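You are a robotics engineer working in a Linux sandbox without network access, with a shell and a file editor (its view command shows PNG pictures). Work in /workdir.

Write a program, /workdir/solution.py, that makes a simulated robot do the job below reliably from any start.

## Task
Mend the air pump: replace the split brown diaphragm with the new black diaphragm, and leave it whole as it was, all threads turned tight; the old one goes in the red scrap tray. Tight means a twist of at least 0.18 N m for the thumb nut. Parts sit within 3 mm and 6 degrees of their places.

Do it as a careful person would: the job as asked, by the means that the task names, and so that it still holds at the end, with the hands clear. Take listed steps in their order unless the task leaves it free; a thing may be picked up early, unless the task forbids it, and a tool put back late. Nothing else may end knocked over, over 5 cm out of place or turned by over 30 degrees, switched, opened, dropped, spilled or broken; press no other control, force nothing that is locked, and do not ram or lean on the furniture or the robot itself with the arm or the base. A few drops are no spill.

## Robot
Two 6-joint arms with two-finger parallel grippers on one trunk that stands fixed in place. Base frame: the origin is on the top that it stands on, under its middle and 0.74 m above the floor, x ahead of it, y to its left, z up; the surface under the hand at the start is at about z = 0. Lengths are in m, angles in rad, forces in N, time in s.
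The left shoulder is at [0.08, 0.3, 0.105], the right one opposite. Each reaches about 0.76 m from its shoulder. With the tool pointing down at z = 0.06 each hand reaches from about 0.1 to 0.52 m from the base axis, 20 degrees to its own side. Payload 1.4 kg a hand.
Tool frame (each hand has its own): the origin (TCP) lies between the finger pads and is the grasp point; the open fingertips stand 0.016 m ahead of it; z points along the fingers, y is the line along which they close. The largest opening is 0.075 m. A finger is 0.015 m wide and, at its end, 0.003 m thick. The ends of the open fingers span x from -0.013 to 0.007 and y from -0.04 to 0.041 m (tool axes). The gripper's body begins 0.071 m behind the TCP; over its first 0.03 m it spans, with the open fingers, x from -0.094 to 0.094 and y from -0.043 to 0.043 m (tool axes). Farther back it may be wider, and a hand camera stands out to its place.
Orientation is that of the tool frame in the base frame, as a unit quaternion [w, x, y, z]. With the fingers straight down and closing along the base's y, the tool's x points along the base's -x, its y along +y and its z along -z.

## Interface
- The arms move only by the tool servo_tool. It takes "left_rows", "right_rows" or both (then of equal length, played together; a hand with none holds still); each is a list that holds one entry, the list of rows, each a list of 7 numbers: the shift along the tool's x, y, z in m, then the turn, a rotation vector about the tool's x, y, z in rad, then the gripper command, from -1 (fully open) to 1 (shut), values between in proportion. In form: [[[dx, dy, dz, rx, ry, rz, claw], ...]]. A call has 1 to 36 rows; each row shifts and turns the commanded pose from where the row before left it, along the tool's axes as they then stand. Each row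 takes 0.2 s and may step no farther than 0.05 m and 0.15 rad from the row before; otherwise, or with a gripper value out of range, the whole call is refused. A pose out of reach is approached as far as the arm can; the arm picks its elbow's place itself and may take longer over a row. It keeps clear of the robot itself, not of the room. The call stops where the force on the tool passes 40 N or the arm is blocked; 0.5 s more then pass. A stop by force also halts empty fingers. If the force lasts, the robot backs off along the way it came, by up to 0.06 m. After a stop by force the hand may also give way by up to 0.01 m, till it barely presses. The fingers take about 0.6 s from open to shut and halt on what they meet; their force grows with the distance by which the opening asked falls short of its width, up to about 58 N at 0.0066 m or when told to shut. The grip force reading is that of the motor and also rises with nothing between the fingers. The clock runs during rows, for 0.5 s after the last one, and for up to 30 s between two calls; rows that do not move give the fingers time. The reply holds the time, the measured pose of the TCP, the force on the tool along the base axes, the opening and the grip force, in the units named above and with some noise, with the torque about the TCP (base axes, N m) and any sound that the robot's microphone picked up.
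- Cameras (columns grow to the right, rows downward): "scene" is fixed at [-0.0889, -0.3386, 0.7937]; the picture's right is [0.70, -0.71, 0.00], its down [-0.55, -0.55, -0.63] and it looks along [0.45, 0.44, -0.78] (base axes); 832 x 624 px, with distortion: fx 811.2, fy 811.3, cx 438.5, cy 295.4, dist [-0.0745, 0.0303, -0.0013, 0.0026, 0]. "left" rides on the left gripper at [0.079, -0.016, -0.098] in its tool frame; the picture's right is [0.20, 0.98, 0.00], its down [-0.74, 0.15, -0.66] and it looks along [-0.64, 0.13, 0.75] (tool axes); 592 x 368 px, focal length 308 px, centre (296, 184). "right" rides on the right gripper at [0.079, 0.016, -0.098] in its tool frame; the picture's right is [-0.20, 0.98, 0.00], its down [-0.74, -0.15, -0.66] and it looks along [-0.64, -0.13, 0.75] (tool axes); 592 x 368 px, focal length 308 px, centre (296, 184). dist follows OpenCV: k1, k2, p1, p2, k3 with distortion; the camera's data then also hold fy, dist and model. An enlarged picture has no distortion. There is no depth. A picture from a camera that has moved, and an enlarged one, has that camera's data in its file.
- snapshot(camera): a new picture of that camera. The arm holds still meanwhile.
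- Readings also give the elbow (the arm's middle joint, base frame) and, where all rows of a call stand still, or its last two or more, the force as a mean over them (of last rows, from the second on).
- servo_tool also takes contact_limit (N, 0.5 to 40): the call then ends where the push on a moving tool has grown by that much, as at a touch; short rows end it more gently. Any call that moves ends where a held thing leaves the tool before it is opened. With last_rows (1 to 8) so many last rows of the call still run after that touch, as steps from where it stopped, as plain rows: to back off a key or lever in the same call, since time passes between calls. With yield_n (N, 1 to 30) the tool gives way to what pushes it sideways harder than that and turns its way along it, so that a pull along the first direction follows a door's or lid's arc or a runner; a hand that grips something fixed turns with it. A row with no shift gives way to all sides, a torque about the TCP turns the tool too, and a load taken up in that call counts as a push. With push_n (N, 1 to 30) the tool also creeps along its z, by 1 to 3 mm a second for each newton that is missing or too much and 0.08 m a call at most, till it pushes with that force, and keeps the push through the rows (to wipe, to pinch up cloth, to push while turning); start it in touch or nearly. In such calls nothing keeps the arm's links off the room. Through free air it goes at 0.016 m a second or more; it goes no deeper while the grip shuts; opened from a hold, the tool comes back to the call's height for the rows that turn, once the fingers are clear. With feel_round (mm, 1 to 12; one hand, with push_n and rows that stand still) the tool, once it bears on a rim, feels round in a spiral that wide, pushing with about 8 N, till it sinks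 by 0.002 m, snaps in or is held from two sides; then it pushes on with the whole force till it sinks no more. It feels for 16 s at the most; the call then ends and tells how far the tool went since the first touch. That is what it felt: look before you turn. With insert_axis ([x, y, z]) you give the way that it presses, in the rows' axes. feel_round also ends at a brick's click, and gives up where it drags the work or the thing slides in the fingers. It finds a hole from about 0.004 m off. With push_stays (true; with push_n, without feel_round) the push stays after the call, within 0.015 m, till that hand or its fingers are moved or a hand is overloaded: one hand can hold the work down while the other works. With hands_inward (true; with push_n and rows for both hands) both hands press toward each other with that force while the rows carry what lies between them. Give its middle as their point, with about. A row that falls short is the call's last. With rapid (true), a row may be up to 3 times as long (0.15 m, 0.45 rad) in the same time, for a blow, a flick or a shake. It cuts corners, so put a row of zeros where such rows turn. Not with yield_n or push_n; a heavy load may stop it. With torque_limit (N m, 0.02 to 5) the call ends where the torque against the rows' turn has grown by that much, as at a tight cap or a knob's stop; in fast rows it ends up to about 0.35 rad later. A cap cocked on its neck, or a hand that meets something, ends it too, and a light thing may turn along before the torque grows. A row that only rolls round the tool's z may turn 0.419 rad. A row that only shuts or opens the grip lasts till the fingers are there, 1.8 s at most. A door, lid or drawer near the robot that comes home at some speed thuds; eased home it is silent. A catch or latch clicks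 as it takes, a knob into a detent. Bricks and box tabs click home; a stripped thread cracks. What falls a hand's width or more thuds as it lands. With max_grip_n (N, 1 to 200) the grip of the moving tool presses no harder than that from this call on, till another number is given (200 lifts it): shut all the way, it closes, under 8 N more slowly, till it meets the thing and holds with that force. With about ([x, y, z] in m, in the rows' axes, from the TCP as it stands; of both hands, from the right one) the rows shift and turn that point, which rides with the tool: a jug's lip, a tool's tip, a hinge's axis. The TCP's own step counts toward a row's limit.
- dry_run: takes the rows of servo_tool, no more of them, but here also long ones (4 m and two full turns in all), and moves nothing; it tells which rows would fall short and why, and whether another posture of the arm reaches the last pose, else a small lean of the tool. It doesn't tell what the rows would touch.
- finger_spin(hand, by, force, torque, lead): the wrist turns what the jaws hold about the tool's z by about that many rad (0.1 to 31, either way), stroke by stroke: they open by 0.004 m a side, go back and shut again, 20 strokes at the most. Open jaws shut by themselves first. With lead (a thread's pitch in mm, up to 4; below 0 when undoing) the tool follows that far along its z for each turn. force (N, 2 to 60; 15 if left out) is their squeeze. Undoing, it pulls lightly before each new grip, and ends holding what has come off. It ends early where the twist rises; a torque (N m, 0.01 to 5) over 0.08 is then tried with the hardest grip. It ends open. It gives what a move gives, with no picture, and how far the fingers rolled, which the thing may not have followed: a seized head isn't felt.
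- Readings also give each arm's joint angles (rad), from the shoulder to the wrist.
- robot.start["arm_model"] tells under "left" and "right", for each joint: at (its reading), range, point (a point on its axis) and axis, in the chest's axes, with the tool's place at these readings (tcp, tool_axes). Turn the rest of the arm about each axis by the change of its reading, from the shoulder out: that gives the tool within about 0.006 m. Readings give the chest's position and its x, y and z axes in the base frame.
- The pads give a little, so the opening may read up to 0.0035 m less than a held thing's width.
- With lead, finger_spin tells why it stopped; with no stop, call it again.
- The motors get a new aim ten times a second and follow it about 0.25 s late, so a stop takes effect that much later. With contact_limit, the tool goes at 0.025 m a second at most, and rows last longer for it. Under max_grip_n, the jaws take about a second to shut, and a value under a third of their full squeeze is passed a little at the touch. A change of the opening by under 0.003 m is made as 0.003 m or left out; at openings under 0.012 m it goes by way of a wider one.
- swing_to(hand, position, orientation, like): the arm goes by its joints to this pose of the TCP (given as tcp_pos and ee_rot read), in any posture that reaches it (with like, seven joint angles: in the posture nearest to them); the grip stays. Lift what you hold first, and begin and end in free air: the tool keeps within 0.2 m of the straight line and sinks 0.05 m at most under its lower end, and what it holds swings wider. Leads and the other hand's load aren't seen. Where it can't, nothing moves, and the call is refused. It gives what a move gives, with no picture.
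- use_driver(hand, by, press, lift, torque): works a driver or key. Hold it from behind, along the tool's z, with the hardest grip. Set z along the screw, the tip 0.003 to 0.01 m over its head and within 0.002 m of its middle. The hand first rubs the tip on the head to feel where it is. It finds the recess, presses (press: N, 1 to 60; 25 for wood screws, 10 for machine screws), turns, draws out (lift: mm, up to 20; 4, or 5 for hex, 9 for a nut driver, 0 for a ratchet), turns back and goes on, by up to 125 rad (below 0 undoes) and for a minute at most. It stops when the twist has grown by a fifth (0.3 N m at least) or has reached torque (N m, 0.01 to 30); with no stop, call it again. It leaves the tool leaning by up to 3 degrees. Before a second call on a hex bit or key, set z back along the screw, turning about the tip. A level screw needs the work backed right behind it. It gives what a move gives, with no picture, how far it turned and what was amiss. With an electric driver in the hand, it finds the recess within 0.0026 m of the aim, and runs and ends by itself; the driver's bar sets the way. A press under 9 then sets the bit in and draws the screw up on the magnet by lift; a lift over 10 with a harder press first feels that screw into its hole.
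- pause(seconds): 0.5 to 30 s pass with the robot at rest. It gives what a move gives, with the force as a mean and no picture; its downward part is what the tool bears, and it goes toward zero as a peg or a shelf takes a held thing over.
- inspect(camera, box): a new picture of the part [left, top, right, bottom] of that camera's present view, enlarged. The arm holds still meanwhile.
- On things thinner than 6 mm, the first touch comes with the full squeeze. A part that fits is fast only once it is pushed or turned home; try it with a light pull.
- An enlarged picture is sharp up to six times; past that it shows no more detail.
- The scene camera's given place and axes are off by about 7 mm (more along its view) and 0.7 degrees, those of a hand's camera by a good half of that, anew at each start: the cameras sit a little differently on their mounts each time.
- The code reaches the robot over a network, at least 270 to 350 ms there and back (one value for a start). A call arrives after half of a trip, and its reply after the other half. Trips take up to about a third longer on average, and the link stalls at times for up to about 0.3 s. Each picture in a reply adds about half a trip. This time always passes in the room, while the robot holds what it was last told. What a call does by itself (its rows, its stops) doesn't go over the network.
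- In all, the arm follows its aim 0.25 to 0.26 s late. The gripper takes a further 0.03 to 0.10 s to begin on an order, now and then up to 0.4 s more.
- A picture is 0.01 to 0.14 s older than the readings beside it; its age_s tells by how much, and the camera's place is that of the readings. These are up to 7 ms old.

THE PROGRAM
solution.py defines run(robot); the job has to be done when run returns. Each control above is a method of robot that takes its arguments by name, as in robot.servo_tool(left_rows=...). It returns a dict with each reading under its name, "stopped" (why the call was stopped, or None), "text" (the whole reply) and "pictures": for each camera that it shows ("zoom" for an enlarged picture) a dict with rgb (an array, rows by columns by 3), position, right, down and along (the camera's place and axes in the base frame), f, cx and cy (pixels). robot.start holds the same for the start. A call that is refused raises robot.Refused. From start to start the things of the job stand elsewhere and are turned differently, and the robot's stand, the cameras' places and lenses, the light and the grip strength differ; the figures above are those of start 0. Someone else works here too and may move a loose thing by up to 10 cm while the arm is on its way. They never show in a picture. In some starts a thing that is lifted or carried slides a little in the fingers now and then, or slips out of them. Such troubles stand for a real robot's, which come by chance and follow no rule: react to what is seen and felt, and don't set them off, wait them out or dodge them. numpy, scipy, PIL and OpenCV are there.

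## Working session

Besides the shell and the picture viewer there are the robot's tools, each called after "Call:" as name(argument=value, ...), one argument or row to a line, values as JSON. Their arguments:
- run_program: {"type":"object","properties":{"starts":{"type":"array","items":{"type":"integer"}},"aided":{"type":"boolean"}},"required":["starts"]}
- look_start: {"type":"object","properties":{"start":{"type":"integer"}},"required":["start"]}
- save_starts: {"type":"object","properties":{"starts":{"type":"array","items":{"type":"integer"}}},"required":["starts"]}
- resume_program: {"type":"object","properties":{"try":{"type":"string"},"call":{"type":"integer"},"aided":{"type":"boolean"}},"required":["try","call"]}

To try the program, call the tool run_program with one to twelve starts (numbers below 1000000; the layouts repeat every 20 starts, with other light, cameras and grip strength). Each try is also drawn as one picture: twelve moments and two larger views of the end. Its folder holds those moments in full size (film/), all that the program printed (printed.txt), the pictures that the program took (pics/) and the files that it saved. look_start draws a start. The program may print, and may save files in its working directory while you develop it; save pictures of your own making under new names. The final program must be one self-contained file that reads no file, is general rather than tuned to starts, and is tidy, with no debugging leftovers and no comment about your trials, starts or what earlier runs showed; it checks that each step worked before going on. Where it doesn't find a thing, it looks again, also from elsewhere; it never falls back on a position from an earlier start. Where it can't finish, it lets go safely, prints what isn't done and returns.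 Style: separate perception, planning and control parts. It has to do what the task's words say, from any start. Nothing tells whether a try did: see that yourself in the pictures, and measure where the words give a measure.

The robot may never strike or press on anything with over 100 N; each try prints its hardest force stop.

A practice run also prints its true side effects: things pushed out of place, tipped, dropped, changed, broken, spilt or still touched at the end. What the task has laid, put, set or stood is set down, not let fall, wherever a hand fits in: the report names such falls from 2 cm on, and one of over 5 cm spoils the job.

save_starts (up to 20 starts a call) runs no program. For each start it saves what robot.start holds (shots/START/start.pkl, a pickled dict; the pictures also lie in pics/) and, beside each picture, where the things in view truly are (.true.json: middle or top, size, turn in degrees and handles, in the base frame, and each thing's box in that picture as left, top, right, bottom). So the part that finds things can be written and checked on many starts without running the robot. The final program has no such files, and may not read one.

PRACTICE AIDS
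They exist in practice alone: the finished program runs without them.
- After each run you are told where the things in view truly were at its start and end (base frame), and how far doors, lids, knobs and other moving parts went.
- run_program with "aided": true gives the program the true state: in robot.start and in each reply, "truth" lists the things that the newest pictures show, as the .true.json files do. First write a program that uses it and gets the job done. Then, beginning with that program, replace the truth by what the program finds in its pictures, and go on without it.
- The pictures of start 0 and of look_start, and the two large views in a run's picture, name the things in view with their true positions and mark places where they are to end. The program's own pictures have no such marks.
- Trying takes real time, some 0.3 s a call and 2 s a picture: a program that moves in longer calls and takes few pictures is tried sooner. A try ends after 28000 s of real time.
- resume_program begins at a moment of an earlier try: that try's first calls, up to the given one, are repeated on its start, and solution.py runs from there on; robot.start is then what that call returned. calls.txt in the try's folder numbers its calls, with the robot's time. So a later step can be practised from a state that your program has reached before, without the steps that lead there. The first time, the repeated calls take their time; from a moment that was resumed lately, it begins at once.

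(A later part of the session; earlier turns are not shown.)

```bash
cd /workdir && cat src/22_board.py src/25_fingers.py src/30_parts.py src/32_find.py
```

```text
# ======================================================================================
# Perception: the board
# ======================================================================================

BOARD = [Box((-300, -145, 0), (300, 145, 9))]
BOARD_YAW = -90 * DEG  # its long side faces the robot, more or less


def rim_score(view, board):
    """The length of rim along which the board, at this pose, is seen to be greyer than the table."""
    step, score = 5 * MM, 0.0
    for axis, side in product((0, 1), (-1, 1)):
        outward, run = np.eye(3)[axis] * side, np.arange(-BOARD_HALF[1 - axis], BOARD_HALF[1 - axis], step)
        rim = outward * BOARD_HALF[axis] + run[:, None] * np.eye(3)[1 - axis] + UP * BOARD_TOP
        inner, outer = view.project(apply(board, [rim - 7 * MM * outward, rim + 12 * MM * outward]))
        shown = view.shows(inner) & view.shows(outer) & (norm(apply(board, rim) - view.eye, axis=1) < 0.55)
        greyer = (sample(view.tones, inner) - sample(view.tones, outer)) @ [0, -1, 1]
        score += step * np.clip(greyer[shown] / 0.2 - 0.3, -0.3, 0.7).sum()
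    return score


def find_board(view):
    """Registers a view to the grid under it, and returns the board's pose if its rim tells which squares these are."""
    grid = flat(*view.on_plane(view.centre, BOARD_TOP)[:2], 0, BOARD_YAW)
    view.doubt = view.doubt + np.diag([GRID_PITCH / 2] * 2 + [0] * 3 + [0.06]) ** 2
    if register(view, grid):
        boards = [grid @ flat(x * GRID_PITCH, y * GRID_PITCH) for x in range(-12, 13) for y in range(-6, 7)]
        scores = np.array([rim_score(view, board) for board in boards])
        second, first = scores.argsort()[-2:]
        if scores[first] > max(scores[second] + 0.04, 0.12):
            return boards[first]
    return None


# ======================================================================================
# Perception: the hand's own fingers
# ======================================================================================

# A finger's outline in the tool's frame, with y counted outward from its pad.
FINGER = np.array([(-66, 3.2, -50), (-4.5, -0.5, 16), (5.2, 0, 16), (5.4, 2.8, 16), (6, 7.5, -12), (6, 24.4, -52),
                   (7, 25, -65), (6, 0, -65), (-80, 3, -65), (-80, 25, -65)]) * MM
FINGER_FACES = [(8, 1, 2, 7), (2, 3, 4, 5, 6, 7), (6, 7, 8, 9)]
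FINGER_EDGES = [(0, 1), (2, 3), (3, 4), (4, 5)]
FINGERTIP = 16 * MM
OPEN = 75 * MM


def fingers(gap):
    return [(FINGER + [0, gap / 2, 0]) * [1, side, 1] for side in (-1, 1)]


def finger_mask(view, gap, margin):
    """The pixels that the gripper covers."""
    mask = np.zeros(view.rgb.shape[:2], np.uint8)
    faces = [finger[list(face)] for finger in fingers(gap) for face in FINGER_FACES]
    faces.append(np.array([(12, -60, -66), (12, 60, -66), (-60, 60, -75), (-60, -60, -75)]) * MM)
    for face in faces:
        cv2.fillPoly(mask, [np.round(view.project(apply(view.tool, face))).astype(np.int32)], 1)
    return cv2.dilate(mask, cv2.getStructuringElement(cv2.MORPH_ELLIPSE, (2 * margin + 1,) * 2))


def fit_mount(views, given):
    """The camera's true pose in the tool's frame, from the empty fingers' outlines, and how well they fit."""
    def shapes(view):
        return [Wire([finger[list(edge)] for finger in fingers(view.gap) for edge in FINGER_EDGES])]

    views = [copy(view) for view in views]
    for view in views:
        view.pose, view.covered = given, np.zeros_like(view.covered)
    starts = [flat(x * MM, y * MM, z * MM) for x in (-5, 0, 5) for y in (-4, 0, 4) for z in (-6, 0, 6)]
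    spread = [5 * MM] * 3 + [0.006] * 3
    start = max((Fit(views[:1], shapes, np.eye(4), spread, start=start, reaches=(5, 3, 2, 1)) for start in starts),
                key=lambda fit: fit.support).pose
    fit = Fit(views, shapes, np.eye(4), spread, start=start)
    return inv(fit.pose) @ given, fit.support


# ======================================================================================
# Perception: the parts, in millimetres, each with its origin under its middle
# ======================================================================================

BLACK = (-5.0, -0.95), (-0.15, 0.15), (-0.16, 0.22)
BLUE = (-3.0, -0.15), (-0.5, -0.08), (0.05, 0.45)
BRASS = (-2.6, 0.3), (0.05, 0.55), (-2.5, -0.55)
BROWN = (-3.0, -0.25), (0.19, 0.6), (-0.45, -0.03)
RED = (-2.4, 0.2), (0.45, 2.0), (-0.3, 0.25)
TAN = (-3.0, -0.3), (0.13, 0.48), (-0.62, -0.2)

BLOCK = [Box((-77.5, -27.7, 0), (77.5, 27.7, 21))]
STUDS = [Cylinder(x, 3, 22, 66) for x in (-66, 66)] + [Cylinder(x, 2, 67) for x in (-66, 66)]
STUD = [Cylinder(0, 3, 1, 8), Cylinder(0, 2, 9)]
WORKS = [Cylinder(-44, 6, 22, 38), Cylinder(-44, 2.7, 38, 48), Box((22, -19, 22), (52, 19, 30)),
         Box((27, -10, 30), (47, 10, 34))]
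BOSS = [Cylinder(-12, 10.5, 22, 29.5), Cylinder(-12, 9.1, 31)]
CUP = [Cylinder(0, 13.9, 0, 12), Cylinder(0, 2.5, 12, 25), Cylinder(0, 1.5, 26)]
BAR = [Box((-50, -9, 0), (30, 9, 8)), Cylinder(-41, 3.3, 8), Cylinder(-9, 3.3, 8)]
MAGNET = [Box((30, -9, 0), (50, 9, 9))]
HOOD = [Box((-77.7, -27.9, 0), (77.7, 27.9, 35.6)), Cylinder(-66, 3.7, 36), Cylinder(66, 3.7, 36)]
KNOB = [Cylinder(0, 7.5, 0, 5), Cylinder(0, 12.4, 5, 16), Cylinder(0, 3.1, 16)]
WALL = [Box((41.5, -44, 0), (44, 44, 21), sharp=False), Wire(np.array([[(44, -34, 21), (44, 34, 21)]]) * MM)]
DISH = [Box((-42, -42, 0), (42, 42, 4), sharp=False)] + sum((placed(WALL, flat(yaw=k * np.pi / 2)) for k in range(4)), [])


@dataclass(eq=False)
class Kind:
    """How a part looks and how it is handled."""
    patches: dict  # its shapes by colour; the first colour is the one that is searched for
    period: float  # the turn after which it looks the same again; 0 if it is round
    tilts: tuple = (0,)  # at which it may lie
    pinch: tuple = (0, 0, 0)  # the point between the pads
    width: float = 0
    grip: float = 0
    entry: float = 0  # the height over its seat at which its holes meet their pins
    rise: float = 0  # the height over its seat at which it is clear of the pump
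    slants: tuple = ((0, 0),)  # the rolls and pitches, in degrees, at which it may be propped on something
    spares: tuple = ()  # other points, as x and z in millimetres, at which it can be pinched where room is short

    @cached_property
    def footprint(self):
        return np.unique(edge_points(sum(self.patches.values(), []), 0.012).round(3) * [1, 1, 0], axis=0)


NUT = Kind({BRASS: KNOB}, 0, (0, 90 * DEG, np.pi), (0, 0, 10.5 * MM), 25 * MM, 30, 9 * MM, 22 * MM)
COVER = Kind({BROWN: HOOD}, np.pi, (0,), (0, 0, 20 * MM), 56 * MM, 20, 12 * MM, 54 * MM,
             ((0, 0), (0, 18), (0, -18), (25, 0), (-25, 0), (55, 0), (-55, 0), (90, 0)), ((0, 31), (30, 24), (-30, 24)))
LEVER = Kind({BLACK: MAGNET, None: BAR}, 2 * np.pi, (0,), (15 * MM, 0, 4 * MM), 18 * MM, 20, 11 * MM, 35 * MM,
             ((0, 0), (0, 14), (0, -14), (0, 30), (0, -30)), ((-2, 4), (36, 4), (-22, 4)))
NEW = Kind({BLACK: CUP}, 0, (0, 28 * DEG, 90 * DEG, 131 * DEG), (0, 0, 6 * MM), 28 * MM, 15, 9 * MM, 35 * MM)
OLD = replace(NEW, patches={TAN: CUP})
TRAY = Kind({RED: DISH}, np.pi / 2)
CHASSIS = Kind({BLUE: BLOCK}, 2 * np.pi)


class Part:
    """A thing that lies at a pose, sits on the pump, or is in a hand.

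    `seat` is its place on the pump and `sits` where it is there, both in the pump's frame. A part is `lost` while its
    pose is only a guess, and `astray` from when it gets lost till it is set down again.
    """

    def __init__(self, name, kind, seat=None, sits=False):
        self.name, self.kind, self.seat = name, kind, seat
        self.pose, self.sits, self.lost, self.astray = None, seat if sits else None, not sits, False

    @property
    def patches(self):
        return self.kind.patches

    @property
    def shapes(self):
        return [shape for shapes in self.kind.patches.values() for shape in shapes]

    @property
    def period(self):
        return self.kind.period

    def place(self, pose):
        """Takes a new pose, or among those that look the same the one that is turned least from the last."""
        if self.period and self.pose is not None:
            pose = pose @ flat(yaw=-self.period * np.round(wrap(yaw_of(pose) - yaw_of(self.pose)) / self.period))
        self.pose, self.sits, self.lost = pose, None, False

    def resting(self, tilt=0.0):
        """Its pose when it lies over the origin."""
        pose = frame(rot([0, tilt, 0]))
        return raised(pose, -apply(pose, edge_points(self.shapes))[:, 2].min())


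class Bench:
    """What is known of the board and the things on it."""

    def __init__(self):
        self.board = None
        self.nuts = [Part(f"thumb nut {k + 1}", NUT, flat(x * MM, 0, 58 * MM), sits=True) for k, x in enumerate((-66, 66))]
        self.cover = Part("cover", COVER, flat(z=22 * MM), sits=True)
        self.lever = Part("lever", LEVER, flat(-3 * MM, 0, 38 * MM), sits=True)
        self.old = Part("old diaphragm", OLD, flat(-12 * MM, 0, 22 * MM), sits=True)
        self.new = Part("new diaphragm", NEW, self.old.seat)
        self.tray = Part("scrap tray", TRAY)
        self.pump = Pump(self)
        self.parts = [self.pump, self.tray, *self.nuts, self.cover, self.lever, self.old, self.new]

    def pose_of(self, part):
        return part.pose if part.sits is None else self.pump.pose @ part.sits

    def loose(self, *left_out):
        """The other things whose places are known; what sits on the pump counts with it."""
        return [part for part in self.parts if part not in left_out and part.sits is None and not part.lost]

    def things(self, *left_out):
        return [placed(part.shapes_without(left_out) if part is self.pump else part.shapes, part.pose)
                for part in self.loose(*left_out)]

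    def others(self, *left_out):
        return [shape for shapes in self.things(*left_out) for shape in shapes]

    def twins(self, part):
        """The shapes that have a part's colour but belong to other things."""
        known = self.loose(part) + self.pump.members([part]) * (not self.pump.lost and part is not self.pump)
        return [shape for other in known for colour in set(other.kind.patches) & set(part.patches) - {None}
                for shape in placed(other.kind.patches[colour], self.pose_of(other))]

    def levels(self, points, *left_out):
        """The heights of what lies under these points."""
        eye = points.mean(0) + 20 * UP
        first = hits(eye, points * [1, 1, 0] - eye, placed(BOARD, self.board) + self.others(*left_out))
        return eye[2] * (1 - np.minimum(first, 1))


class Pump(Part):
    """The chassis with whatever sits on it; the nuts, which go up and down, do not count as its edges."""

    def __init__(self, bench):
        super().__init__("pump", CHASSIS)
        self.bench = bench

    @property
    def closed(self):
        return self.bench.cover.sits is not None

    @property
    def patches(self):
        return {BROWN: placed(HOOD, self.bench.cover.sits)} if self.closed else self.kind.patches

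    @property
    def period(self):
        return np.pi if self.closed else self.kind.period

    @property
    def shapes(self):
        return self.shapes_without(())

    def place(self, pose):
        """Where it turns out that its coil is at the other end, the outer parts keep their places in the room."""
        before = self.pose
        super().place(pose)
        if before is not None and self.pose[:3, 0] @ before[:3, 0] < 0:
            for part in (*self.bench.nuts, self.bench.cover):
                part.seat = flat(yaw=np.pi) @ part.seat

    def members(self, left_out):
        """The parts on the pump that are not hidden under the cover."""
        bench = self.bench
        inner = [bench.lever, bench.old, bench.new] if not self.closed or bench.cover in left_out else []
        return [part for part in (*bench.nuts, bench.cover, *inner) if part.sits is not None and part not in left_out]

    def shapes_without(self, left_out):
        members, shapes = self.members(left_out), BLOCK + STUDS
        if self.bench.cover not in members:
            shapes = shapes + WORKS + (BOSS if self.bench.old.sits is None and self.bench.new.sits is None else [])
        return shapes + [shape for part in members for shape in placed(part.shapes, part.sits, part.kind is not NUT)]


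# ======================================================================================
# Perception: finding the parts
# ======================================================================================

class Likeness:
    """Tells how well a part's colour fills its outline at a pose, and ends there."""
    SAMPLES = np.mgrid[0:1:26j, 0:1:26j].reshape(2, -1).T

    def __init__(self, views, part, bench=None):
        self.views, self.part, self.shapes = views, part, part.shapes
        self.others, twins = (bench.others(part), bench.twins(part)) if bench else ([], [])
        self.colour, self.patch = next(iter(part.patches.items()))
        self.points = edge_points(self.patch, 12 * MM)
        self.middle = (self.points.min(0) + self.points.max(0)) / 2 if part.period else np.array(part.kind.pinch)
        self.taken = [view.mask(clouds(self.others)) for view in views]
        self.explained = [cv2.dilate(view.mask(clouds(twins)), np.ones((7, 7), np.uint8)) for view in views]

    def in_view(self, pose, view, taken, explained):
        uv, camera = view.project(apply(pose, self.points)), inv(pose) @ view.pose
        pad = 0.2 * np.ptp(uv, axis=0).min() + 1
        uv = uv.min(0) - pad + self.SAMPLES * (np.ptp(uv, axis=0) + 2 * pad)
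        rays = view.rays(uv) @ camera[:3, :3].T
        depths = hits(camera[:3, 3], rays, self.patch)
        inside = np.isfinite(depths) & (depths < hits(camera[:3, 3], rays, self.shapes) + 1e-6)
        coloured, shown = sample(view.match(self.colour), uv), view.shows(uv, 0) & (sample(explained, uv) == 0)
        if self.colour == BLACK and (shown & inside).any() and (shown & ~inside).any():
            shades = sample(view.tones, uv)[:, 0]
            dark = np.percentile(shades[shown & inside], 65)
            step = max(np.percentile(shades[shown & ~inside], 35) - dark, 0.4)
            coloured = coloured * np.clip(2 - 3 * (shades - dark) / step, 0, 1)
        shown &= (sample(taken, uv) == 0) | inside & (coloured > 0.5)
        area = max((shown & inside).sum(), 1)
        fill, spill = coloured[shown & inside].sum() / area, coloured[shown & ~inside].sum() / area
        return fill / (1 + 1.4 * spill), (shown & inside).sum() / max(inside.sum(), 1)

    def __call__(self, pose):
        """The likeness, and the share of the part that shows in each view."""
        likeness, shown = np.array([self.in_view(pose, *view) for view in zip(self.views, self.taken, self.explained)]).T
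        return likeness @ shown / max(shown.sum(), 1e-6), shown

    def score(self, pose):
        likeness, shown = self(pose)
        return likeness * min(1, 0.4 + shown.mean())

    def climb(self, pose, axes):
        """The pose nearby that is most alike, after shifts along and turns about these of the six axes."""
        best, extent = self.score(pose), np.ptp(self.points, axis=0).max()
        axes = [axis for axis in axes if axis < 3 or None not in self.part.patches]
        for size, axis, sign in product(np.array([4, 4, 2, 2, 1, 1]) * extent / 30, axes, (-1, 1)):
            step = np.eye(3)[axis % 3] * sign * size
            trial = (flat(*step) if axis < 3 else about(apply(pose, self.middle), step * 2 / extent)) @ pose
            score = self.score(trial)
            if score > best:
                pose, best = trial, score
        return pose


class Sighting:
    """A part's pose, fitted to views from a guess, and how much speaks for it."""
    FLAT = 3 * MM, 3 * MM, 0, 0, 0, 0.04
    FREE = 3 * MM, 3 * MM, 3 * MM, 0.12, 0.12, 0.12

    def __init__(self, judge, guess, spread=FLAT, start=None):
        fit = Fit(judge.views, judge.shapes, guess, spread, judge.others, start, level=spread is self.FLAT)
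        self.pose, self.support, self.found = fit.pose, fit.support, fit.found
        self.likeness, shown = judge(fit.pose)
        self.shown = shown.mean()
        self.score = (self.likeness + self.support) * min(1, 0.4 + self.shown)
        alike = self.likeness > 0.4 and self.support > 0.25 and self.likeness + self.support > 0.9 and self.found > 10
        self.good = alike or self.support > 0.6 and self.found > 100


def best_of(sightings):
    return max((sighting for sighting in sightings if sighting and sighting.good), key=lambda s: s.score, default=None)


def blobs(judge, board):
    """The middles of the patches in the first view that have a part's colour and size and lie on or near the board."""
    view, found, middles = judge.views[0], [], []
    mask = (view.match(judge.colour) > 0.5) & (view.covered == 0) & (judge.explained[0] == 0)
    for shade in np.arange(-0.9, -2.8, -0.3) if judge.colour == BLACK else [np.inf]:
        darker = (mask & (view.tones[..., 0] < view.grey[0] + shade)).astype(np.uint8)
        _, _, stats, centres = cv2.connectedComponentsWithStats(cv2.morphologyEx(darker, cv2.MORPH_OPEN, np.ones((3, 3))))
        for area, centre in zip(stats[1:, cv2.CC_STAT_AREA], centres[1:]):
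            spot = view.on_plane(centre, BOARD_TOP + judge.middle[2])
            x, y, _ = apply(inv(board), spot)
            share = area / (np.ptp(judge.points, axis=0)[:2].prod() * (view.f / norm(spot - view.eye)) ** 2)
            if abs(x) < BOARD_HALF[0] + 0.12 and -0.17 - BOARD_HALF[1] < y < BOARD_HALF[1] + 0.05 and 0.12 < share < 4:
                found.append((abs(np.log(share)) + sample(judge.taken[0], centre[None])[0], np.sqrt(area), centre))
    for _, size, centre in sorted(found, key=lambda entry: entry[0]):
        if all(norm(centre - other) > size / 3 for other in middles):
            middles.append(centre)
    return middles[:8]


def turns(part, tilt):
    if part.period:
        return np.arange(0, part.period, 15 * DEG)
    return np.arange(12) * 30 * DEG if 0 < tilt < np.pi else [0.0]


def centred(judge, pose, point):
    return flat(*point - apply(pose, judge.middle)) @ pose


def lying_poses(judge, bench, pixel):
    """The poses at which a part could lie on something level, with its colour at this pixel of the first view."""
    part, heights = judge.part, np.arange(70) * MM
    for tilt in part.kind.tilts:
        lying = part.resting(tilt)
        spots = np.array([judge.views[0].on_plane(pixel, height + apply(lying, judge.middle)[2]) for height in heights])
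        levels = bench.levels(spots, part)
        for spot in spots[np.abs(levels - heights) < 0.5 * MM]:
            yield from (centred(judge, flat(yaw=yaw) @ lying, spot) for yaw in turns(part, tilt))


def propped_poses(judge, pixel, pose):
    """The poses of a part at any slant, at the height where the views agree best on what is at this pixel."""
    part = judge.part
    spots = [judge.views[0].on_plane(pixel, height) for height in np.arange(8, 100, 6) * MM]
    spot = max(spots, key=lambda spot: judge.score(centred(judge, pose, spot)))
    for tilt, (roll, pitch) in product(part.kind.tilts, part.kind.slants):
        slanted = frame(rot([0, tilt + pitch * DEG, 0]) @ rot([roll * DEG, 0, 0]))
        yield from (centred(judge, flat(yaw=yaw) @ slanted, spot) for yaw in turns(part, tilt))


def likeliest(judge, poses, count):
    """The best of the poses, with scores; by its edges too for a part that is not coloured all over."""
    def promise(pose):
        if None in judge.part.patches:
            fit = Fit(judge.views[:2], judge.shapes, pose, [2 * MM] * 2 + [0] * 3 + [0.1], reaches=(4, 2, 1))
            return judge.score(pose) / 2 + fit.support * min(1, fit.count / 30)
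        return judge.score(pose)

    return sorted(((promise(pose), pose) for pose in poses), key=lambda entry: -entry[0])[:count]


def leads(view, part, bench):
    """The points at which a part may be, to judge by one view, with scores."""
    judge = Likeness([view], part, bench)
    found = [entry for pixel in blobs(judge, bench.board) for entry in likeliest(judge, lying_poses(judge, bench, pixel), 1)]
    return [(score, apply(pose, part.kind.pinch)) for score, pose in found if score > 0.3]


def search(views, part, bench):
    """The best sighting of a part in the first view, judged by all views, if it is a convincing one."""
    judge, starts = Likeness(views, part, bench), []
    ranked = [(likeliest(judge, lying_poses(judge, bench, pixel), 4), pixel) for pixel in blobs(judge, bench.board)]
    for lying, pixel in sorted((entry for entry in ranked if entry[0]), key=lambda entry: -entry[0][0][0])[:2]:
        starts += [(judge.climb(pose, (0, 1, 5)), False) for _, pose in lying]
        if part.seat is not None:
            propped = likeliest(judge, propped_poses(judge, pixel, lying[0][1]), 3)
            starts += [(judge.climb(pose, range(6)), True) for _, pose in propped]
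    if part.seat is not None and not bench.pump.lost:
        starts.append((raised(bench.pump.pose @ part.seat, 3 * MM), True))
    sightings = []
    for pose, propped in starts:
        sighting = Sighting(judge, pose, Sighting.FREE if propped or abs(np.sin(tilt_of(pose))) > 0.1 else Sighting.FLAT)
        sighting.score -= 0.1 * propped + (0 if part.period else 0.6 * sighting.support)
        if sighting.likeness > 0.5 and sighting.support > 0.4 and sighting.shown > 0.3:
            sightings.append(sighting)
    return best_of(sightings)


def sight_again(views, part, bench):
    """A sighting of a loose part, or of the pump, about where it was."""
    judge = Likeness(views, part, bench)
    return (best_of([Sighting(judge, part.pose)])
            or best_of([Sighting(judge, judge.climb(part.pose, (0, 1)))]))


def sight_seated(views, part, bench):
    """The best sighting of a part on its pins, at any height."""
    guess, judge = raised(bench.pump.pose @ part.seat, 3 * MM), Likeness(views, part, bench)
    spread = (0.7 * MM, 0.7 * MM, 8 * MM, 0.01, 0.07, 0.015) if part.period else (0.5 * MM, 0.5 * MM, 8 * MM, 0.02, 0.02, 0)
    return best_of(Sighting(judge, guess, spread, raised(guess, dz * MM)) for dz in (-3, 0.5, 4, 8))


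def sight_held(views, part, tool, grasp, gap, slipped):
    """A sighting of a held part, whose pose is that of the tool moved by as much as the part has slid."""
    squash = np.diag([1, gap / part.kind.width if gap < 0.88 * part.kind.width else 1, 1, 1])
    held = copy(part)
    held.kind = replace(part.kind, patches={colour: placed(shapes, squash @ grasp) for colour, shapes in part.patches.items()})
    judge = Likeness(views, held)
    if not slipped:
        return Sighting(judge, tool, (0.5 * MM, 0.7 * MM, 2 * MM, 0.01, 0.02, 0.015))
    along, swing = (3 * MM, 0.15) if part.period else (0.3 * MM, 0.03)
    starts = [moved(tool, np.array([0, 0, z * MM, 0, k * swing, 0])) for z, k in ((4, 0), (8, 0), (-4, 0), (2, 1), (2, -1))]
    return max((Sighting(judge, tool, (along, 0.7 * MM, 6 * MM, 0.01, swing, 0.015), start) for start in starts),
               key=lambda sighting: sighting.score)


def sight_stud(views, nut, bench):
    """The nut's seat on the pump, from its stud, beside which the cover has some play."""
    seat = bench.pump.pose @ nut.seat
    fit = Fit(views, STUD, seat, [1 * MM] * 2 + [0] * 4, placed(nut.shapes, nut.pose), reaches=(8, 6, 4, 3, 2, 1.5, 1))
    return inv(bench.pump.pose) @ fit.pose if fit.support > 0.3 and fit.found > 10 else nut.seat


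def pump_stays_down(view, bench, part, rise):
    """Whether the pump stands as it did, rather than tipping over an edge after a part that has been lifted."""
    def found(tip):
        return Fit([view], bench.pump.shapes, bench.pump.pose @ tip, [1 * MM] * 2 + [0] * 3 + [0.005],
                   placed(part.shapes, part.pose)).found

    edges = np.array([(78, 0, 0), (-78, 0, 0), (0, 28, 0), (0, -28, 0)]) * MM
    return found(np.eye(4)) > max(found(about(edge, np.cross(UP, edge) * rise / (edge @ (edge - part.seat[:3, 3]))))
                                  for edge in edges)


def intruder(view, patch, bench):
    """A loose part that turns out to lie on a patch of the board which was thought to be bare."""
    bare = (view.mask([patch]) > 0) & (view.mask(clouds(bench.others())) == 0) & (view.covered == 0)
    for part in bench.loose():
        if bare.sum() > 50 and view.match(next(iter(part.patches)))[bare].mean() > 0.1:
            for score, point in leads(view, part, bench):
                if score > 0.55 and norm(point - patch.mean(0)) < 0.1 and norm(point - part.pose[:3, 3]) > 0.03:
                    return part
    return None


def is_on_pins(part, sits):
    """Whether a part, at this pose in the pump's frame, has its holes over its pins."""
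    off = difference(part.seat, sits)
    straight = tilt_of(sits) < 10 * DEG and (not part.period or abs(off[5]) < 4 * DEG)
    return straight and norm(off[:2]) < 3 * MM and off[2] < part.kind.entry - 1.5 * MM


def is_seated(part):
    return part.sits is not None and is_on_pins(part, part.sits) and abs(lift_of(part)) < 3 * MM


def lift_of(part):
    """How far above its seat a part sits."""
    return part.sits[2, 3] - part.seat[2, 3]


def touches_something(bench, part):
    outline = apply(part.pose, edge_points(part.shapes))
    around = np.vstack([outline + 3 * MM * spoke for spoke in Cylinder.spokes(np.arange(4) * np.pi / 2)])
    return bench.levels(around, part).max() > BOARD_TOP + 2 * MM


def lies_in_tray(bench, part):
    middle = apply(inv(bench.tray.pose) @ part.pose, part.kind.pinch)
    return np.abs(middle[:2]).max() < 0.035 and middle[2] < 0.022
```

```bash
cd /workdir && cat src/40_kin.py src/42_clear.py src/45_plan.py
```

```text
# ======================================================================================
# Planning: the arm's kinematics and how far its true pose lies from its readings
# ======================================================================================

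class Kinematics:
    """A yaw joint, three parallel pitch joints, and a wrist whose last two axes meet."""
    MARGINS = np.array([0.05, 0.05, 0.10, 0.10, 0.10, 0.06])
    STIFFNESS = np.array([80.0, 80, 80, 10, 10, 10])

    def __init__(self, model, chest):
        self.used = [i for i, axis in enumerate(model["axis"]) if any(axis)]
        self.at = np.array(model["at"])[self.used]
        self.axes = np.array([unit(model["axis"][i]) for i in self.used]) @ chest[:3, :3].T
        self.points = apply(chest, np.array(model["point"])[self.used])
        self.low, self.high = np.array(model["range"])[self.used].T
        u, _, vt = np.linalg.svd(np.array(model["tool_axes"]).T)
        self.tool = chest @ frame(u @ vt, model["tcp"])
        a, p = self.axes, self.points
        self.wrist = p[5] + a[5] * ((p[4] - p[5]) @ a[5])
        self.wrist_in_tool = apply(inv(self.tool), self.wrist)
        self.base = p[0]

    def chain(self, q):
        """Joint axes, points on them and the tool's pose."""
        T, axes, points = np.eye(4), [], []
        for axis, point, angle in zip(self.axes, self.points, q - self.at):
            axes.append(T[:3, :3] @ axis)
            points.append(apply(T, point))
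            T = T @ about(point, axis * angle)
        return np.array(axes), np.array(points), T @ self.tool

    def forward(self, q):
        return self.chain(q)[2]

    def inverse(self, T):
        """Joint angles with the elbow up, and the least room that a joint has left (below 0: out of reach)."""
        a, p = self.axes, self.points
        normal, d = a[1], np.zeros(6)
        d[0] = angle_about(a[0], self.wrist - p[0], apply(T, self.wrist_in_tool) - p[0])
        T = about(p[0], -a[0] * d[0]) @ T
        turn = T[:3, :3] @ self.tool[:3, :3].T
        roll_axis = turn @ a[5]
        d[4] = ((np.arcsin(np.clip(roll_axis @ normal, -1, 1)) - np.arcsin(a[5] @ normal))
                * np.sign(np.cross(a[4], a[5]) @ normal))
        pitch = angle_about(normal, rot(a[4] * d[4]) @ a[5], roll_axis)
        d[5] = rotvec(rot(-a[4] * d[4]) @ rot(-normal * pitch) @ turn) @ a[5]
        reach = apply(T, self.wrist_in_tool) + rot(normal * pitch) @ (p[3] - self.wrist) - p[1]
        upper, fore = p[2] - p[1], p[3] - p[2]
        cosine = (reach @ reach - upper @ upper - fore @ fore) / (2 * norm(upper) * norm(fore))
        bent = angle_about(normal, upper, fore)
        d[2] = np.sign(bent) * np.arccos(np.clip(cosine, -1, 1)) - bent
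        d[1] = angle_about(normal, upper + rot(normal * d[2]) @ fore, reach)
        d[3] = pitch - d[1] - d[2]
        q = self.at + d
        q[5] = wrap(q[5])
        room = (np.minimum(q - self.low, self.high - q) - self.MARGINS).min()
        return q, min(room, 3 * (0.97 - cosine))

    def loaded(self, T, force, point):
        """The aim at which the soft joints, with the tool held at T, exert a force at a point."""
        q = self.inverse(T)[0]
        axes, points, _ = self.chain(q)
        return self.forward(q + np.cross(axes, apply(T, point) - points) @ force / self.STIFFNESS)


class PoseError:
    """Learns, from looks at the grid, the twist between the tool's read pose and its true one.

    A Kalman filter over joint offsets, joint sag and small offsets at the base and at the tool;
    what the last look leaves unexplained is applied near the pose where it was taken.
    """
    MEAN = np.r_[0, -0.007, 0.01, 0.015, 0, 0, -0.02, -0.035, -0.05, np.zeros(12)]
    SPREAD = np.r_[[0.025] * 6, [0.02] * 3, [0.016] * 2, 0.003, [0.007] * 2, 0.03, [0.001] * 3, [0.006] * 3]
    SCATTER = np.r_[[0.6 * MM] * 3, [0.003] * 3]
    CENTRE = np.array([0.3, 0, 0])

    def __init__(self, kinematics):
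        self.kinematics = kinematics
        self.state, self.covariance = self.MEAN.copy(), np.diag(self.SPREAD ** 2)
        self.last = None

    def terms(self, read):
        axes, points, _ = self.kinematics.chain(self.kinematics.inverse(read)[0])
        tcp, R = read[:3, 3], read[:3, :3]
        joints = np.r_[np.cross(axes, tcp - points).T, axes.T]
        levers = np.cross(axes, apply(read, [-0.044, 0, -0.1]) - points)[:, 2]
        return np.c_[joints, (joints * levers)[:, 1:4], lever_to(tcp - self.CENTRE), np.kron(np.eye(2), R)]

    def base(self):
        """Where the arm's first joint truly stands."""
        return self.kinematics.base + (lever_to(self.kinematics.base - self.CENTRE) @ self.state[9:15])[:3]

    def twist(self, read):
        twist = self.terms(read) @ self.state
        if self.last is not None:
            apart = difference(self.last[0], read)
            twist += self.last[1] * np.exp(-(norm(apart[:3]) / 0.12) ** 2 - (norm(apart[3:]) / 0.9) ** 2)
        return twist

    def true(self, read):
        return nudged(read, self.twist(read))

    def read(self, true):
        read = true
        for _ in range(2):
            read = nudged(true, -self.twist(read))
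        return read

    def doubt(self, read):
        A = self.terms(read)
        return A @ self.covariance @ A.T + np.diag(self.SCATTER ** 2)

    def learn(self, read, true, covariance):
        A, twist = self.terms(read), difference(read, true)
        gain = self.covariance @ A.T @ inv(self.doubt(read) + covariance)
        self.state = self.state + gain @ (twist - A @ self.state)
        self.covariance = self.covariance - gain @ A @ self.covariance
        self.last = read, twist - A @ self.state


class Arm:
    """One arm's model, in terms of the tool's true pose."""

    def __init__(self, side, start):
        self.side = side
        self.kinematics = Kinematics(start["arm_model"][side], frame(np.array(start["chest axes"]).T, start["chest position"]))
        self.error = PoseError(self.kinematics)
        self.base, self.mount, self.mishaps = self.kinematics.base * [1, 1, 0], np.eye(4), []

    def azimuth(self, point):
        return np.arctan2(point[1] - self.base[1], point[0] - self.base[0])

    def room(self, pose):
        return self.kinematics.inverse(self.error.read(pose))[1]

    def swing(self, start, goal):
        """Poses from start to goal with the joints turning evenly."""
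        a, b = (self.kinematics.inverse(self.error.read(pose))[0] for pose in (start, goal))
        count = int(np.abs(b - a).max() / 0.1) + 1
        return [self.error.true(self.kinematics.forward(a + (b - a) * k / count)) for k in range(1, count)] + [goal]


# ======================================================================================
# Planning: keeping clear
# ======================================================================================

AMPLE = 0.03
CRUISE = 0.095


class Hull(Wire):
    """The solid between two rectangles (x0, x1, y0, y1, z), in millimetres."""

    def __init__(self, *rectangles):
        near, far = (np.array([(x0, y0, z), (x1, y0, z), (x1, y1, z), (x0, y1, z)]) * MM
                     for x0, x1, y0, y1, z in rectangles)
        super().__init__([*zip(near, far), *zip(near, np.roll(near, 1, 0)), *zip(far, np.roll(far, 1, 0))])
        planes = np.unique(ConvexHull(np.r_[near, far]).equations.round(9), axis=0)
        self.normals, self.offsets = planes[:, :3], -planes[:, 3]


class Solid:
    """Convex shapes with points on their edges."""

    def __init__(self, shapes, step=6 * MM):
        self.shapes = [shape for shape in shapes if shape.normals is not None]
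        self.points = edge_points(self.shapes, step)
        self.low, self.high = self.points.min(0) - AMPLE, self.points.max(0) + AMPLE

    def distances(self, points):
        near, result = ((points > self.low) & (points < self.high)).all(1), np.full(len(points), np.inf)
        if near.any():
            result[near] = np.min([(points[near] @ shape.normals.T - shape.offsets).max(1) for shape in self.shapes], 0)
        return result


@cache
def gripper(side, gap_mm):
    """The hand's shapes, of which the first is its camera."""
    half, camera = gap_mm / 2, -16 if side == "left" else 16
    shapes = [Box((8, camera - 15, -118), (96, camera + 15, -84))]
    for sign in (-1, 1):
        tip, knee, root = ((back, front, sign * half, sign * (half + thickness), z) for back, front, thickness, z in
                           ((-4.5, 5.5, 3, 16), (-29, 6, 7.5, -12), (-88, 7, 26, -71)))
        shapes += [Hull(tip, knee), Hull(knee, root)]
    width = max(43, half + 26)
    return Solid(shapes + [Box((-94, -width, -101), (8, width, -71)), Box((-82, -38, -215), (-6, 38, -101))])


def headroom(body, tool, obstacles):
    """The room round a hand's body, beyond a margin that grows away from the fingertips."""
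    def margins(points):
        return 0.07 * norm(points - UP * FINGERTIP, axis=1)

    points, margin = apply(tool, body.points), margins(body.points)
    room = min(AMPLE, (points[:, 2] - margin).min())
    for obstacle in obstacles:
        if (obstacle.low < points.max(0)).all() and (obstacle.high > points.min(0)).all():
            theirs = apply(inv(tool), obstacle.points)
            room = min(room, (obstacle.distances(points) - margin).min(), (body.distances(theirs) - margins(theirs)).min())
    return room


def surroundings(bench, arms, *left_out):
    """The board, the leaflet that leans back behind it, the robot's feet and the things on the board."""
    leaflet = Hull((-300, 300, 160, 400, 0), (-300, 300, 350, 400, 265))
    feet = [placed([Box((-40, -95, 0), (40, 95, 8)), Cylinder(0, 48, 0, 150)], flat(*arm.base)) for arm in arms]
    return ([Solid(placed([shape], bench.board), 0.1) for shape in (*BOARD, leaflet)]
            + [Solid(shapes, 0.02) for shapes in feet + [[Cylinder(0, 62, 0, 150)]]]
            + [Solid(shapes) for shapes in bench.things(*left_out)])


def lifted(arm, body, tool, height):
    """The pose raised till the body is above a height, off the arm's foot, and leaned outward as far as that needs."""
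    radial, axis = rot(UP * arm.azimuth(tool[:3, 3])).T[:2] * [[1], [-1]]
    tool = flat(*radial * max(0, 0.16 - radial @ (tool[:3, 3] - arm.base))) @ tool
    for lean in np.arange(0, 60, 3) * DEG:
        pose = nudged(tool, np.r_[ZERO, axis * lean])
        pose = raised(pose, max(0, height - apply(pose, body.points)[:, 2].min()))
        if arm.room(pose) > 0:
            return pose
    return None


def route(arm, body, start, goal, obstacles):
    """The legs of a clear way, each a list of poses: straight on if it is short, else up, across and down."""
    tight = min(5 * MM, headroom(body, start, obstacles), headroom(body, goal, obstacles)) - 2 * MM
    twist, direct = difference(start, goal), between(start, goal, 0.015, 0.1)
    if norm(twist[:3]) < 0.07 and norm(twist[3:]) < 0.6:
        if all(headroom(body, pose, obstacles) > tight and arm.room(pose) > -0.04 for pose in direct):
            return [direct]
    for height in CRUISE + np.arange(5) * 0.02:
        a, b = (lifted(arm, body, pose, height) for pose in (start, goal))
        if a is not None and b is not None:
            legs = between(start, a, 0.02, 0.12), arm.swing(a, b), between(b, goal, 0.02, 0.12)
            if all(headroom(body, pose, obstacles) > tight for leg in legs for pose in leg):
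                return legs
    raise Trouble(f"there is no clear way for the {arm.side} hand")


# ======================================================================================
# Planning: where the hands look from, take the parts and put them
# ======================================================================================

PLAY = 16 * MM  # how much wider than a part the fingers open
HEADINGS = np.arange(24) * 15 * DEG
STANDS = (0, 0), (0.06, 0), (0.13, 0), (0, 0.1), (0, -0.1), (0.06, 0.15), (0.06, -0.15)
SIGHT = np.dstack([*np.mgrid[-0.8:0.8:7j, -0.55:0.25:5j], np.ones((7, 5))]).reshape(-1, 3)


def rest_pose(arm, board):
    """Drawn in, and swung outward as long as that keeps the hand near the board."""
    poses = [flat(*arm.base, azimuth * DEG * np.sign(arm.base[1])) @ pointing_down([0.22, 0, 0.175], 0, 22 * DEG)
             for azimuth in (45, 30, 15, 0)]
    return next((pose for pose in poses if board is not None and abs((inv(board) @ pose)[0, 3]) < 0.52), poses[-1])


def survey_poses(arm):
    """Poses from which the hand's camera looks over the top before the robot, to one side and the other."""
    return [flat(*arm.base, -azimuth * DEG * np.sign(arm.base[1])) @ pointing_down([0.25, 0, 0.13], 0)
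            for azimuth in (30, 0, 55, 15, 75)]


def outlook(arm, tool, board):
    """The share of the hand's picture that the board fills."""
    camera = inv(board) @ tool @ arm.mount
    rays = SIGHT @ camera[:3, :3].T
    ground = camera[:3, 3] + rays * camera[2, 3] / np.maximum(-rays[:, 2:], 1e-3)
    return (np.abs(ground[:, :2]) < BOARD_HALF).all(1).mean()


def awkwardness(arm, tool, board):
    """Grows as the hand leans, as it sees less of the grid, and near poses at which things have gone wrong."""
    mishaps = sum(np.exp(-np.sum((difference(tool, pose) / np.repeat([0.1, 0.6], 3)) ** 2)) for pose in arm.mishaps)
    return np.arccos(np.clip(-tool[2, 2], -1, 1)) / (20 * DEG) + 3 * max(0, 0.7 - outlook(arm, tool, board)) + mishaps


def in_sight(arm, body, tool, points):
    """The share of the points that the hand's camera has well within its picture, past the fingers and their load."""
    eye = arm.mount[:3, 3]
    rays = apply(inv(tool), points) - eye
    x, y, z = (rays @ arm.mount[:3, :3]).T
    return ((np.abs(x) < 0.85 * z) & (np.abs(y) < 0.55 * z) & (hits(eye, rays, body.shapes[1:]) > 1)).mean()


def beside(arm, body, tool, points, obstacles):
    """The pose near this one from which the hand's camera sees most of the points."""
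    tools = [lifted(arm, body, tool @ flat(x, y), CRUISE) for x in (-0.05, 0, 0.05, 0.1) for y in (-0.12, -0.085, 0.085, 0.12)]
    tools = [pose for pose in tools if pose is not None and headroom(body, pose, obstacles) > 5 * MM]
    return max(tools, default=tool,
               key=lambda pose: in_sight(arm, body, pose, points) - 2 * norm(difference(pose, tool)[:3]))


def vantages(arm, point, board, obstacles, back):
    """The best pose from which the hand's camera sees a point, and the best one that looks from another side."""
    body, options, patch = gripper(arm.side, 75), [], point + Cylinder.spokes(HEADINGS[::6]) * 0.02
    for heading, (farther, aside) in product(HEADINGS, STANDS):
        tool = pointing_down(point - rot(UP * heading) @ [back + farther, aside, 0], heading)
        tool = lifted(arm, body, tool, CRUISE + 0.01) if 0.13 < norm((tool[:3, 3] - arm.base)[:2]) < 0.6 else None
        if tool is not None and in_sight(arm, body, tool, patch) == 1:
            options.append((awkwardness(arm, tool, board) + 12 * np.hypot(farther, aside), tool))
    tools, sides = [], []
    for _, tool in sorted(options, key=lambda option: option[0]):
        side = unit(((tool @ arm.mount)[:3, 3] - point)[:2])
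        if len(tools) < 2 and all(side @ other < 0.5 for other in sides) and headroom(body, tool, obstacles) > 10 * MM:
            tools, sides = tools + [tool], sides + [side]
    return tools


def grasp_of(pinch, lean, heading=0.0):
    """A part's pose in the frame of a tool that pinches it at a point without the fingertips passing its underside."""
    beyond = 7 * MM
    if abs(lean) < 60 * DEG:
        beyond = min(beyond, (pinch[2] - 2 * MM - 4 * MM * abs(np.sin(lean))) / np.cos(lean))
    return inv(pointing_down(pinch, heading, lean) @ flat(z=beyond - FINGERTIP))


def is_upright(pose):
    return tilt_of(pose) < 10 * DEG


def grasps_of(part, pose, pinch):
    if not is_upright(pose) and not part.period:
        leans = tilt_of(pose) + np.array([-40, -34, -27, -18, -8, 0, 12, 25]) * DEG
        return [grasp_of(pinch, sign * lean) for sign in (1, -1) for lean in leans]
    return [grasp_of(pinch, lean * DEG, heading) for lean in (0, 6, -6, 12, -12, 19, -19, 27, -27)
            for heading in ((0, np.pi) if part.period else (0,))]


def spins(part, pose):
    """The poses that are as good as this one; a tilted round part is taken with the fingers closing level."""
    if part.period:
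        return [pose]
    level = np.arctan2(pose[2, 1], pose[2, 0])
    return [pose @ flat(yaw=yaw) for yaw in (HEADINGS if is_upright(pose) else (level, level + np.pi))]


@dataclass
class Reach:
    """A hand's pose at a part's pose."""
    cost: float
    pose: np.ndarray
    tool: np.ndarray


def choose(arm, part, grasp, options, rise, board, obstacles, slack=0.0):
    """The best of the part's poses, given with costs, that the hand can come down to with this grasp.

    The hand may be stopped as much as `slack` above it.
    """
    body, best = gripper(arm.side, int(min(part.kind.width + PLAY, OPEN) / MM)), None
    reaches = [Reach(cost, pose, pose @ inv(grasp)) for cost, pose in options]
    reaches = [reach for reach in reaches if reach.tool[2, 2] < -0.7 and norm(reach.tool[:3, 3] - arm.base) < 0.62]
    for reach in reaches:
        reach.cost += awkwardness(arm, reach.tool, board)
    for reach in sorted(reaches, key=lambda reach: reach.cost):
        if best and reach.cost > best.cost:
            break
        room = arm.room(raised(reach.tool, rise))
        room = min(room, arm.room(reach.tool)) if room > 0 else room
        reach.cost += 8 * max(0, 0.15 - room)
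        if room > 0 and (not best or reach.cost < best.cost):
            if all(headroom(body, raised(reach.tool, dz), obstacles) > 0 for dz in (slack, rise / 2, rise)):
                best = reach
    return best


class Goal:
    """The poses, with costs, that a part is to be brought to, and how far above them it comes straight down."""

    def __init__(self, options, rise=0.025):
        self.options, self.rise = options, rise


def seat_goal(bench, part):
    return Goal([(0, pose) for pose in spins(part, bench.pump.pose @ part.seat)], part.kind.rise)


def tray_goal(bench, part):
    spots = [(norm(xy) / 20, bench.tray.pose @ flat(*np.array(xy) * MM, 7 * MM)) for xy in product((-12, 0, 12), repeat=2)]
    return Goal([(cost, pose) for cost, spot in spots for pose in spins(part, spot)], 0.03)


def parking_cost(bench, part, pose, things):
    """How badly a place suits a part that is to wait there; infinite if it is off the board or close to something."""
    footprint = apply(pose, part.kind.footprint)
    gap = things.query(footprint[:, :2])[0].min()
    rim = (BOARD_HALF - np.abs(apply(inv(bench.board), footprint)[:, :2])).min()
    if gap < 0.02 or rim < 0.005:
        return np.inf
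    apart = norm(pose[:2, 3] - bench.pump.pose[:2, 3])
    return 60 * max(0, 0.05 - gap) + 30 * max(0, 0.03 - rim) + 15 * max(0, 0.15 - apart) + apart


def parking_goal(bench, part, users):
    """Free places on the board that these arms reach well; the strip that both reach is left for handing over."""
    things, options = cKDTree(edge_points(bench.others(part))[:, :2]), []
    spots = apply(bench.board, [(x, y, BOARD_TOP) for x in np.linspace(-0.27, 0.27, 19) for y in np.linspace(-0.11, 0.11, 9)])
    for spot in spots[bench.levels(spots, part) < BOARD_TOP + 1 * MM]:
        spans = [norm(spot - arm.base) for arm in users]
        if max(spans) < 0.52 and min(spans) > 0.16:
            extra = 12 * max(0, max(spans) - 0.3) + 8 * max(0, 0.14 - abs(spot[1]))
            poses = [flat(*spot, yaw) for yaw in HEADINGS[::2] + yaw_of(bench.board)]
            costs = [parking_cost(bench, part, pose, things) for pose in (poses[:6] if part.period else poses[:1])]
            options += [(costs[k % len(costs)] + extra, pose) for k, pose in enumerate(poses)]
    return Goal(sorted((option for option in options if option[0] < np.inf), key=lambda option: option[0])[:240])


def righting_goal(parking, part, arm, grasp):
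    """Parking places, with a tilted part turned as far upright as the hand can lean.

    A part that may fall back is best left where the hand can lean the other way to take it again.
    """
    lean, options = np.arctan2(grasp[2, 0], -grasp[2, 2]), []
    other_way = grasp_of(part.kind.pinch, -np.sign(lean) * 40 * DEG)
    for tilt in np.unique(np.maximum(abs(lean) - np.array([40, 34, 26, 14, 0]) * DEG, 0)):
        lying = part.resting(np.sign(lean) * tilt)
        for cost, pose in parking.options[:96]:
            again = tilt < 30 * DEG or arm.room(raised(pose @ inv(other_way), 0.03)) > 0
            options.append((cost + tilt / (6 * DEG) + 3 * (not again), pose @ lying))
    return Goal(options)


@dataclass
class Transfer:
    cost: float
    arm: Arm
    grasp: np.ndarray
    pick: Reach


def plan_transfer(arms, part, pinch, goal_for, bench, obstacles, current):
    """The hand and the grasp that serve best for taking a part and bringing it to its goal, if any do."""
    pose, best = bench.pose_of(part), None
    rise = 0.03 if part.sits is None else max(0.03, part.kind.rise)
    picks = [(arm, grasp, choose(arm, part, grasp, [(0.4 * (arm is not current), spun) for spun in spins(part, pose)],
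                                 rise, bench.board, obstacles)) for arm in arms for grasp in grasps_of(part, pose, pinch)]
    for arm, grasp, pick in sorted((entry for entry in picks if entry[2]), key=lambda entry: entry[2].cost):
        if best and pick.cost > best.cost:
            break
        goal = goal_for(arm, grasp)
        place = choose(arm, part, grasp, goal.options, goal.rise, bench.board, obstacles)
        if place and (not best or pick.cost + place.cost < best.cost):
            best = Transfer(pick.cost + place.cost, arm, grasp, pick)
    return best
```

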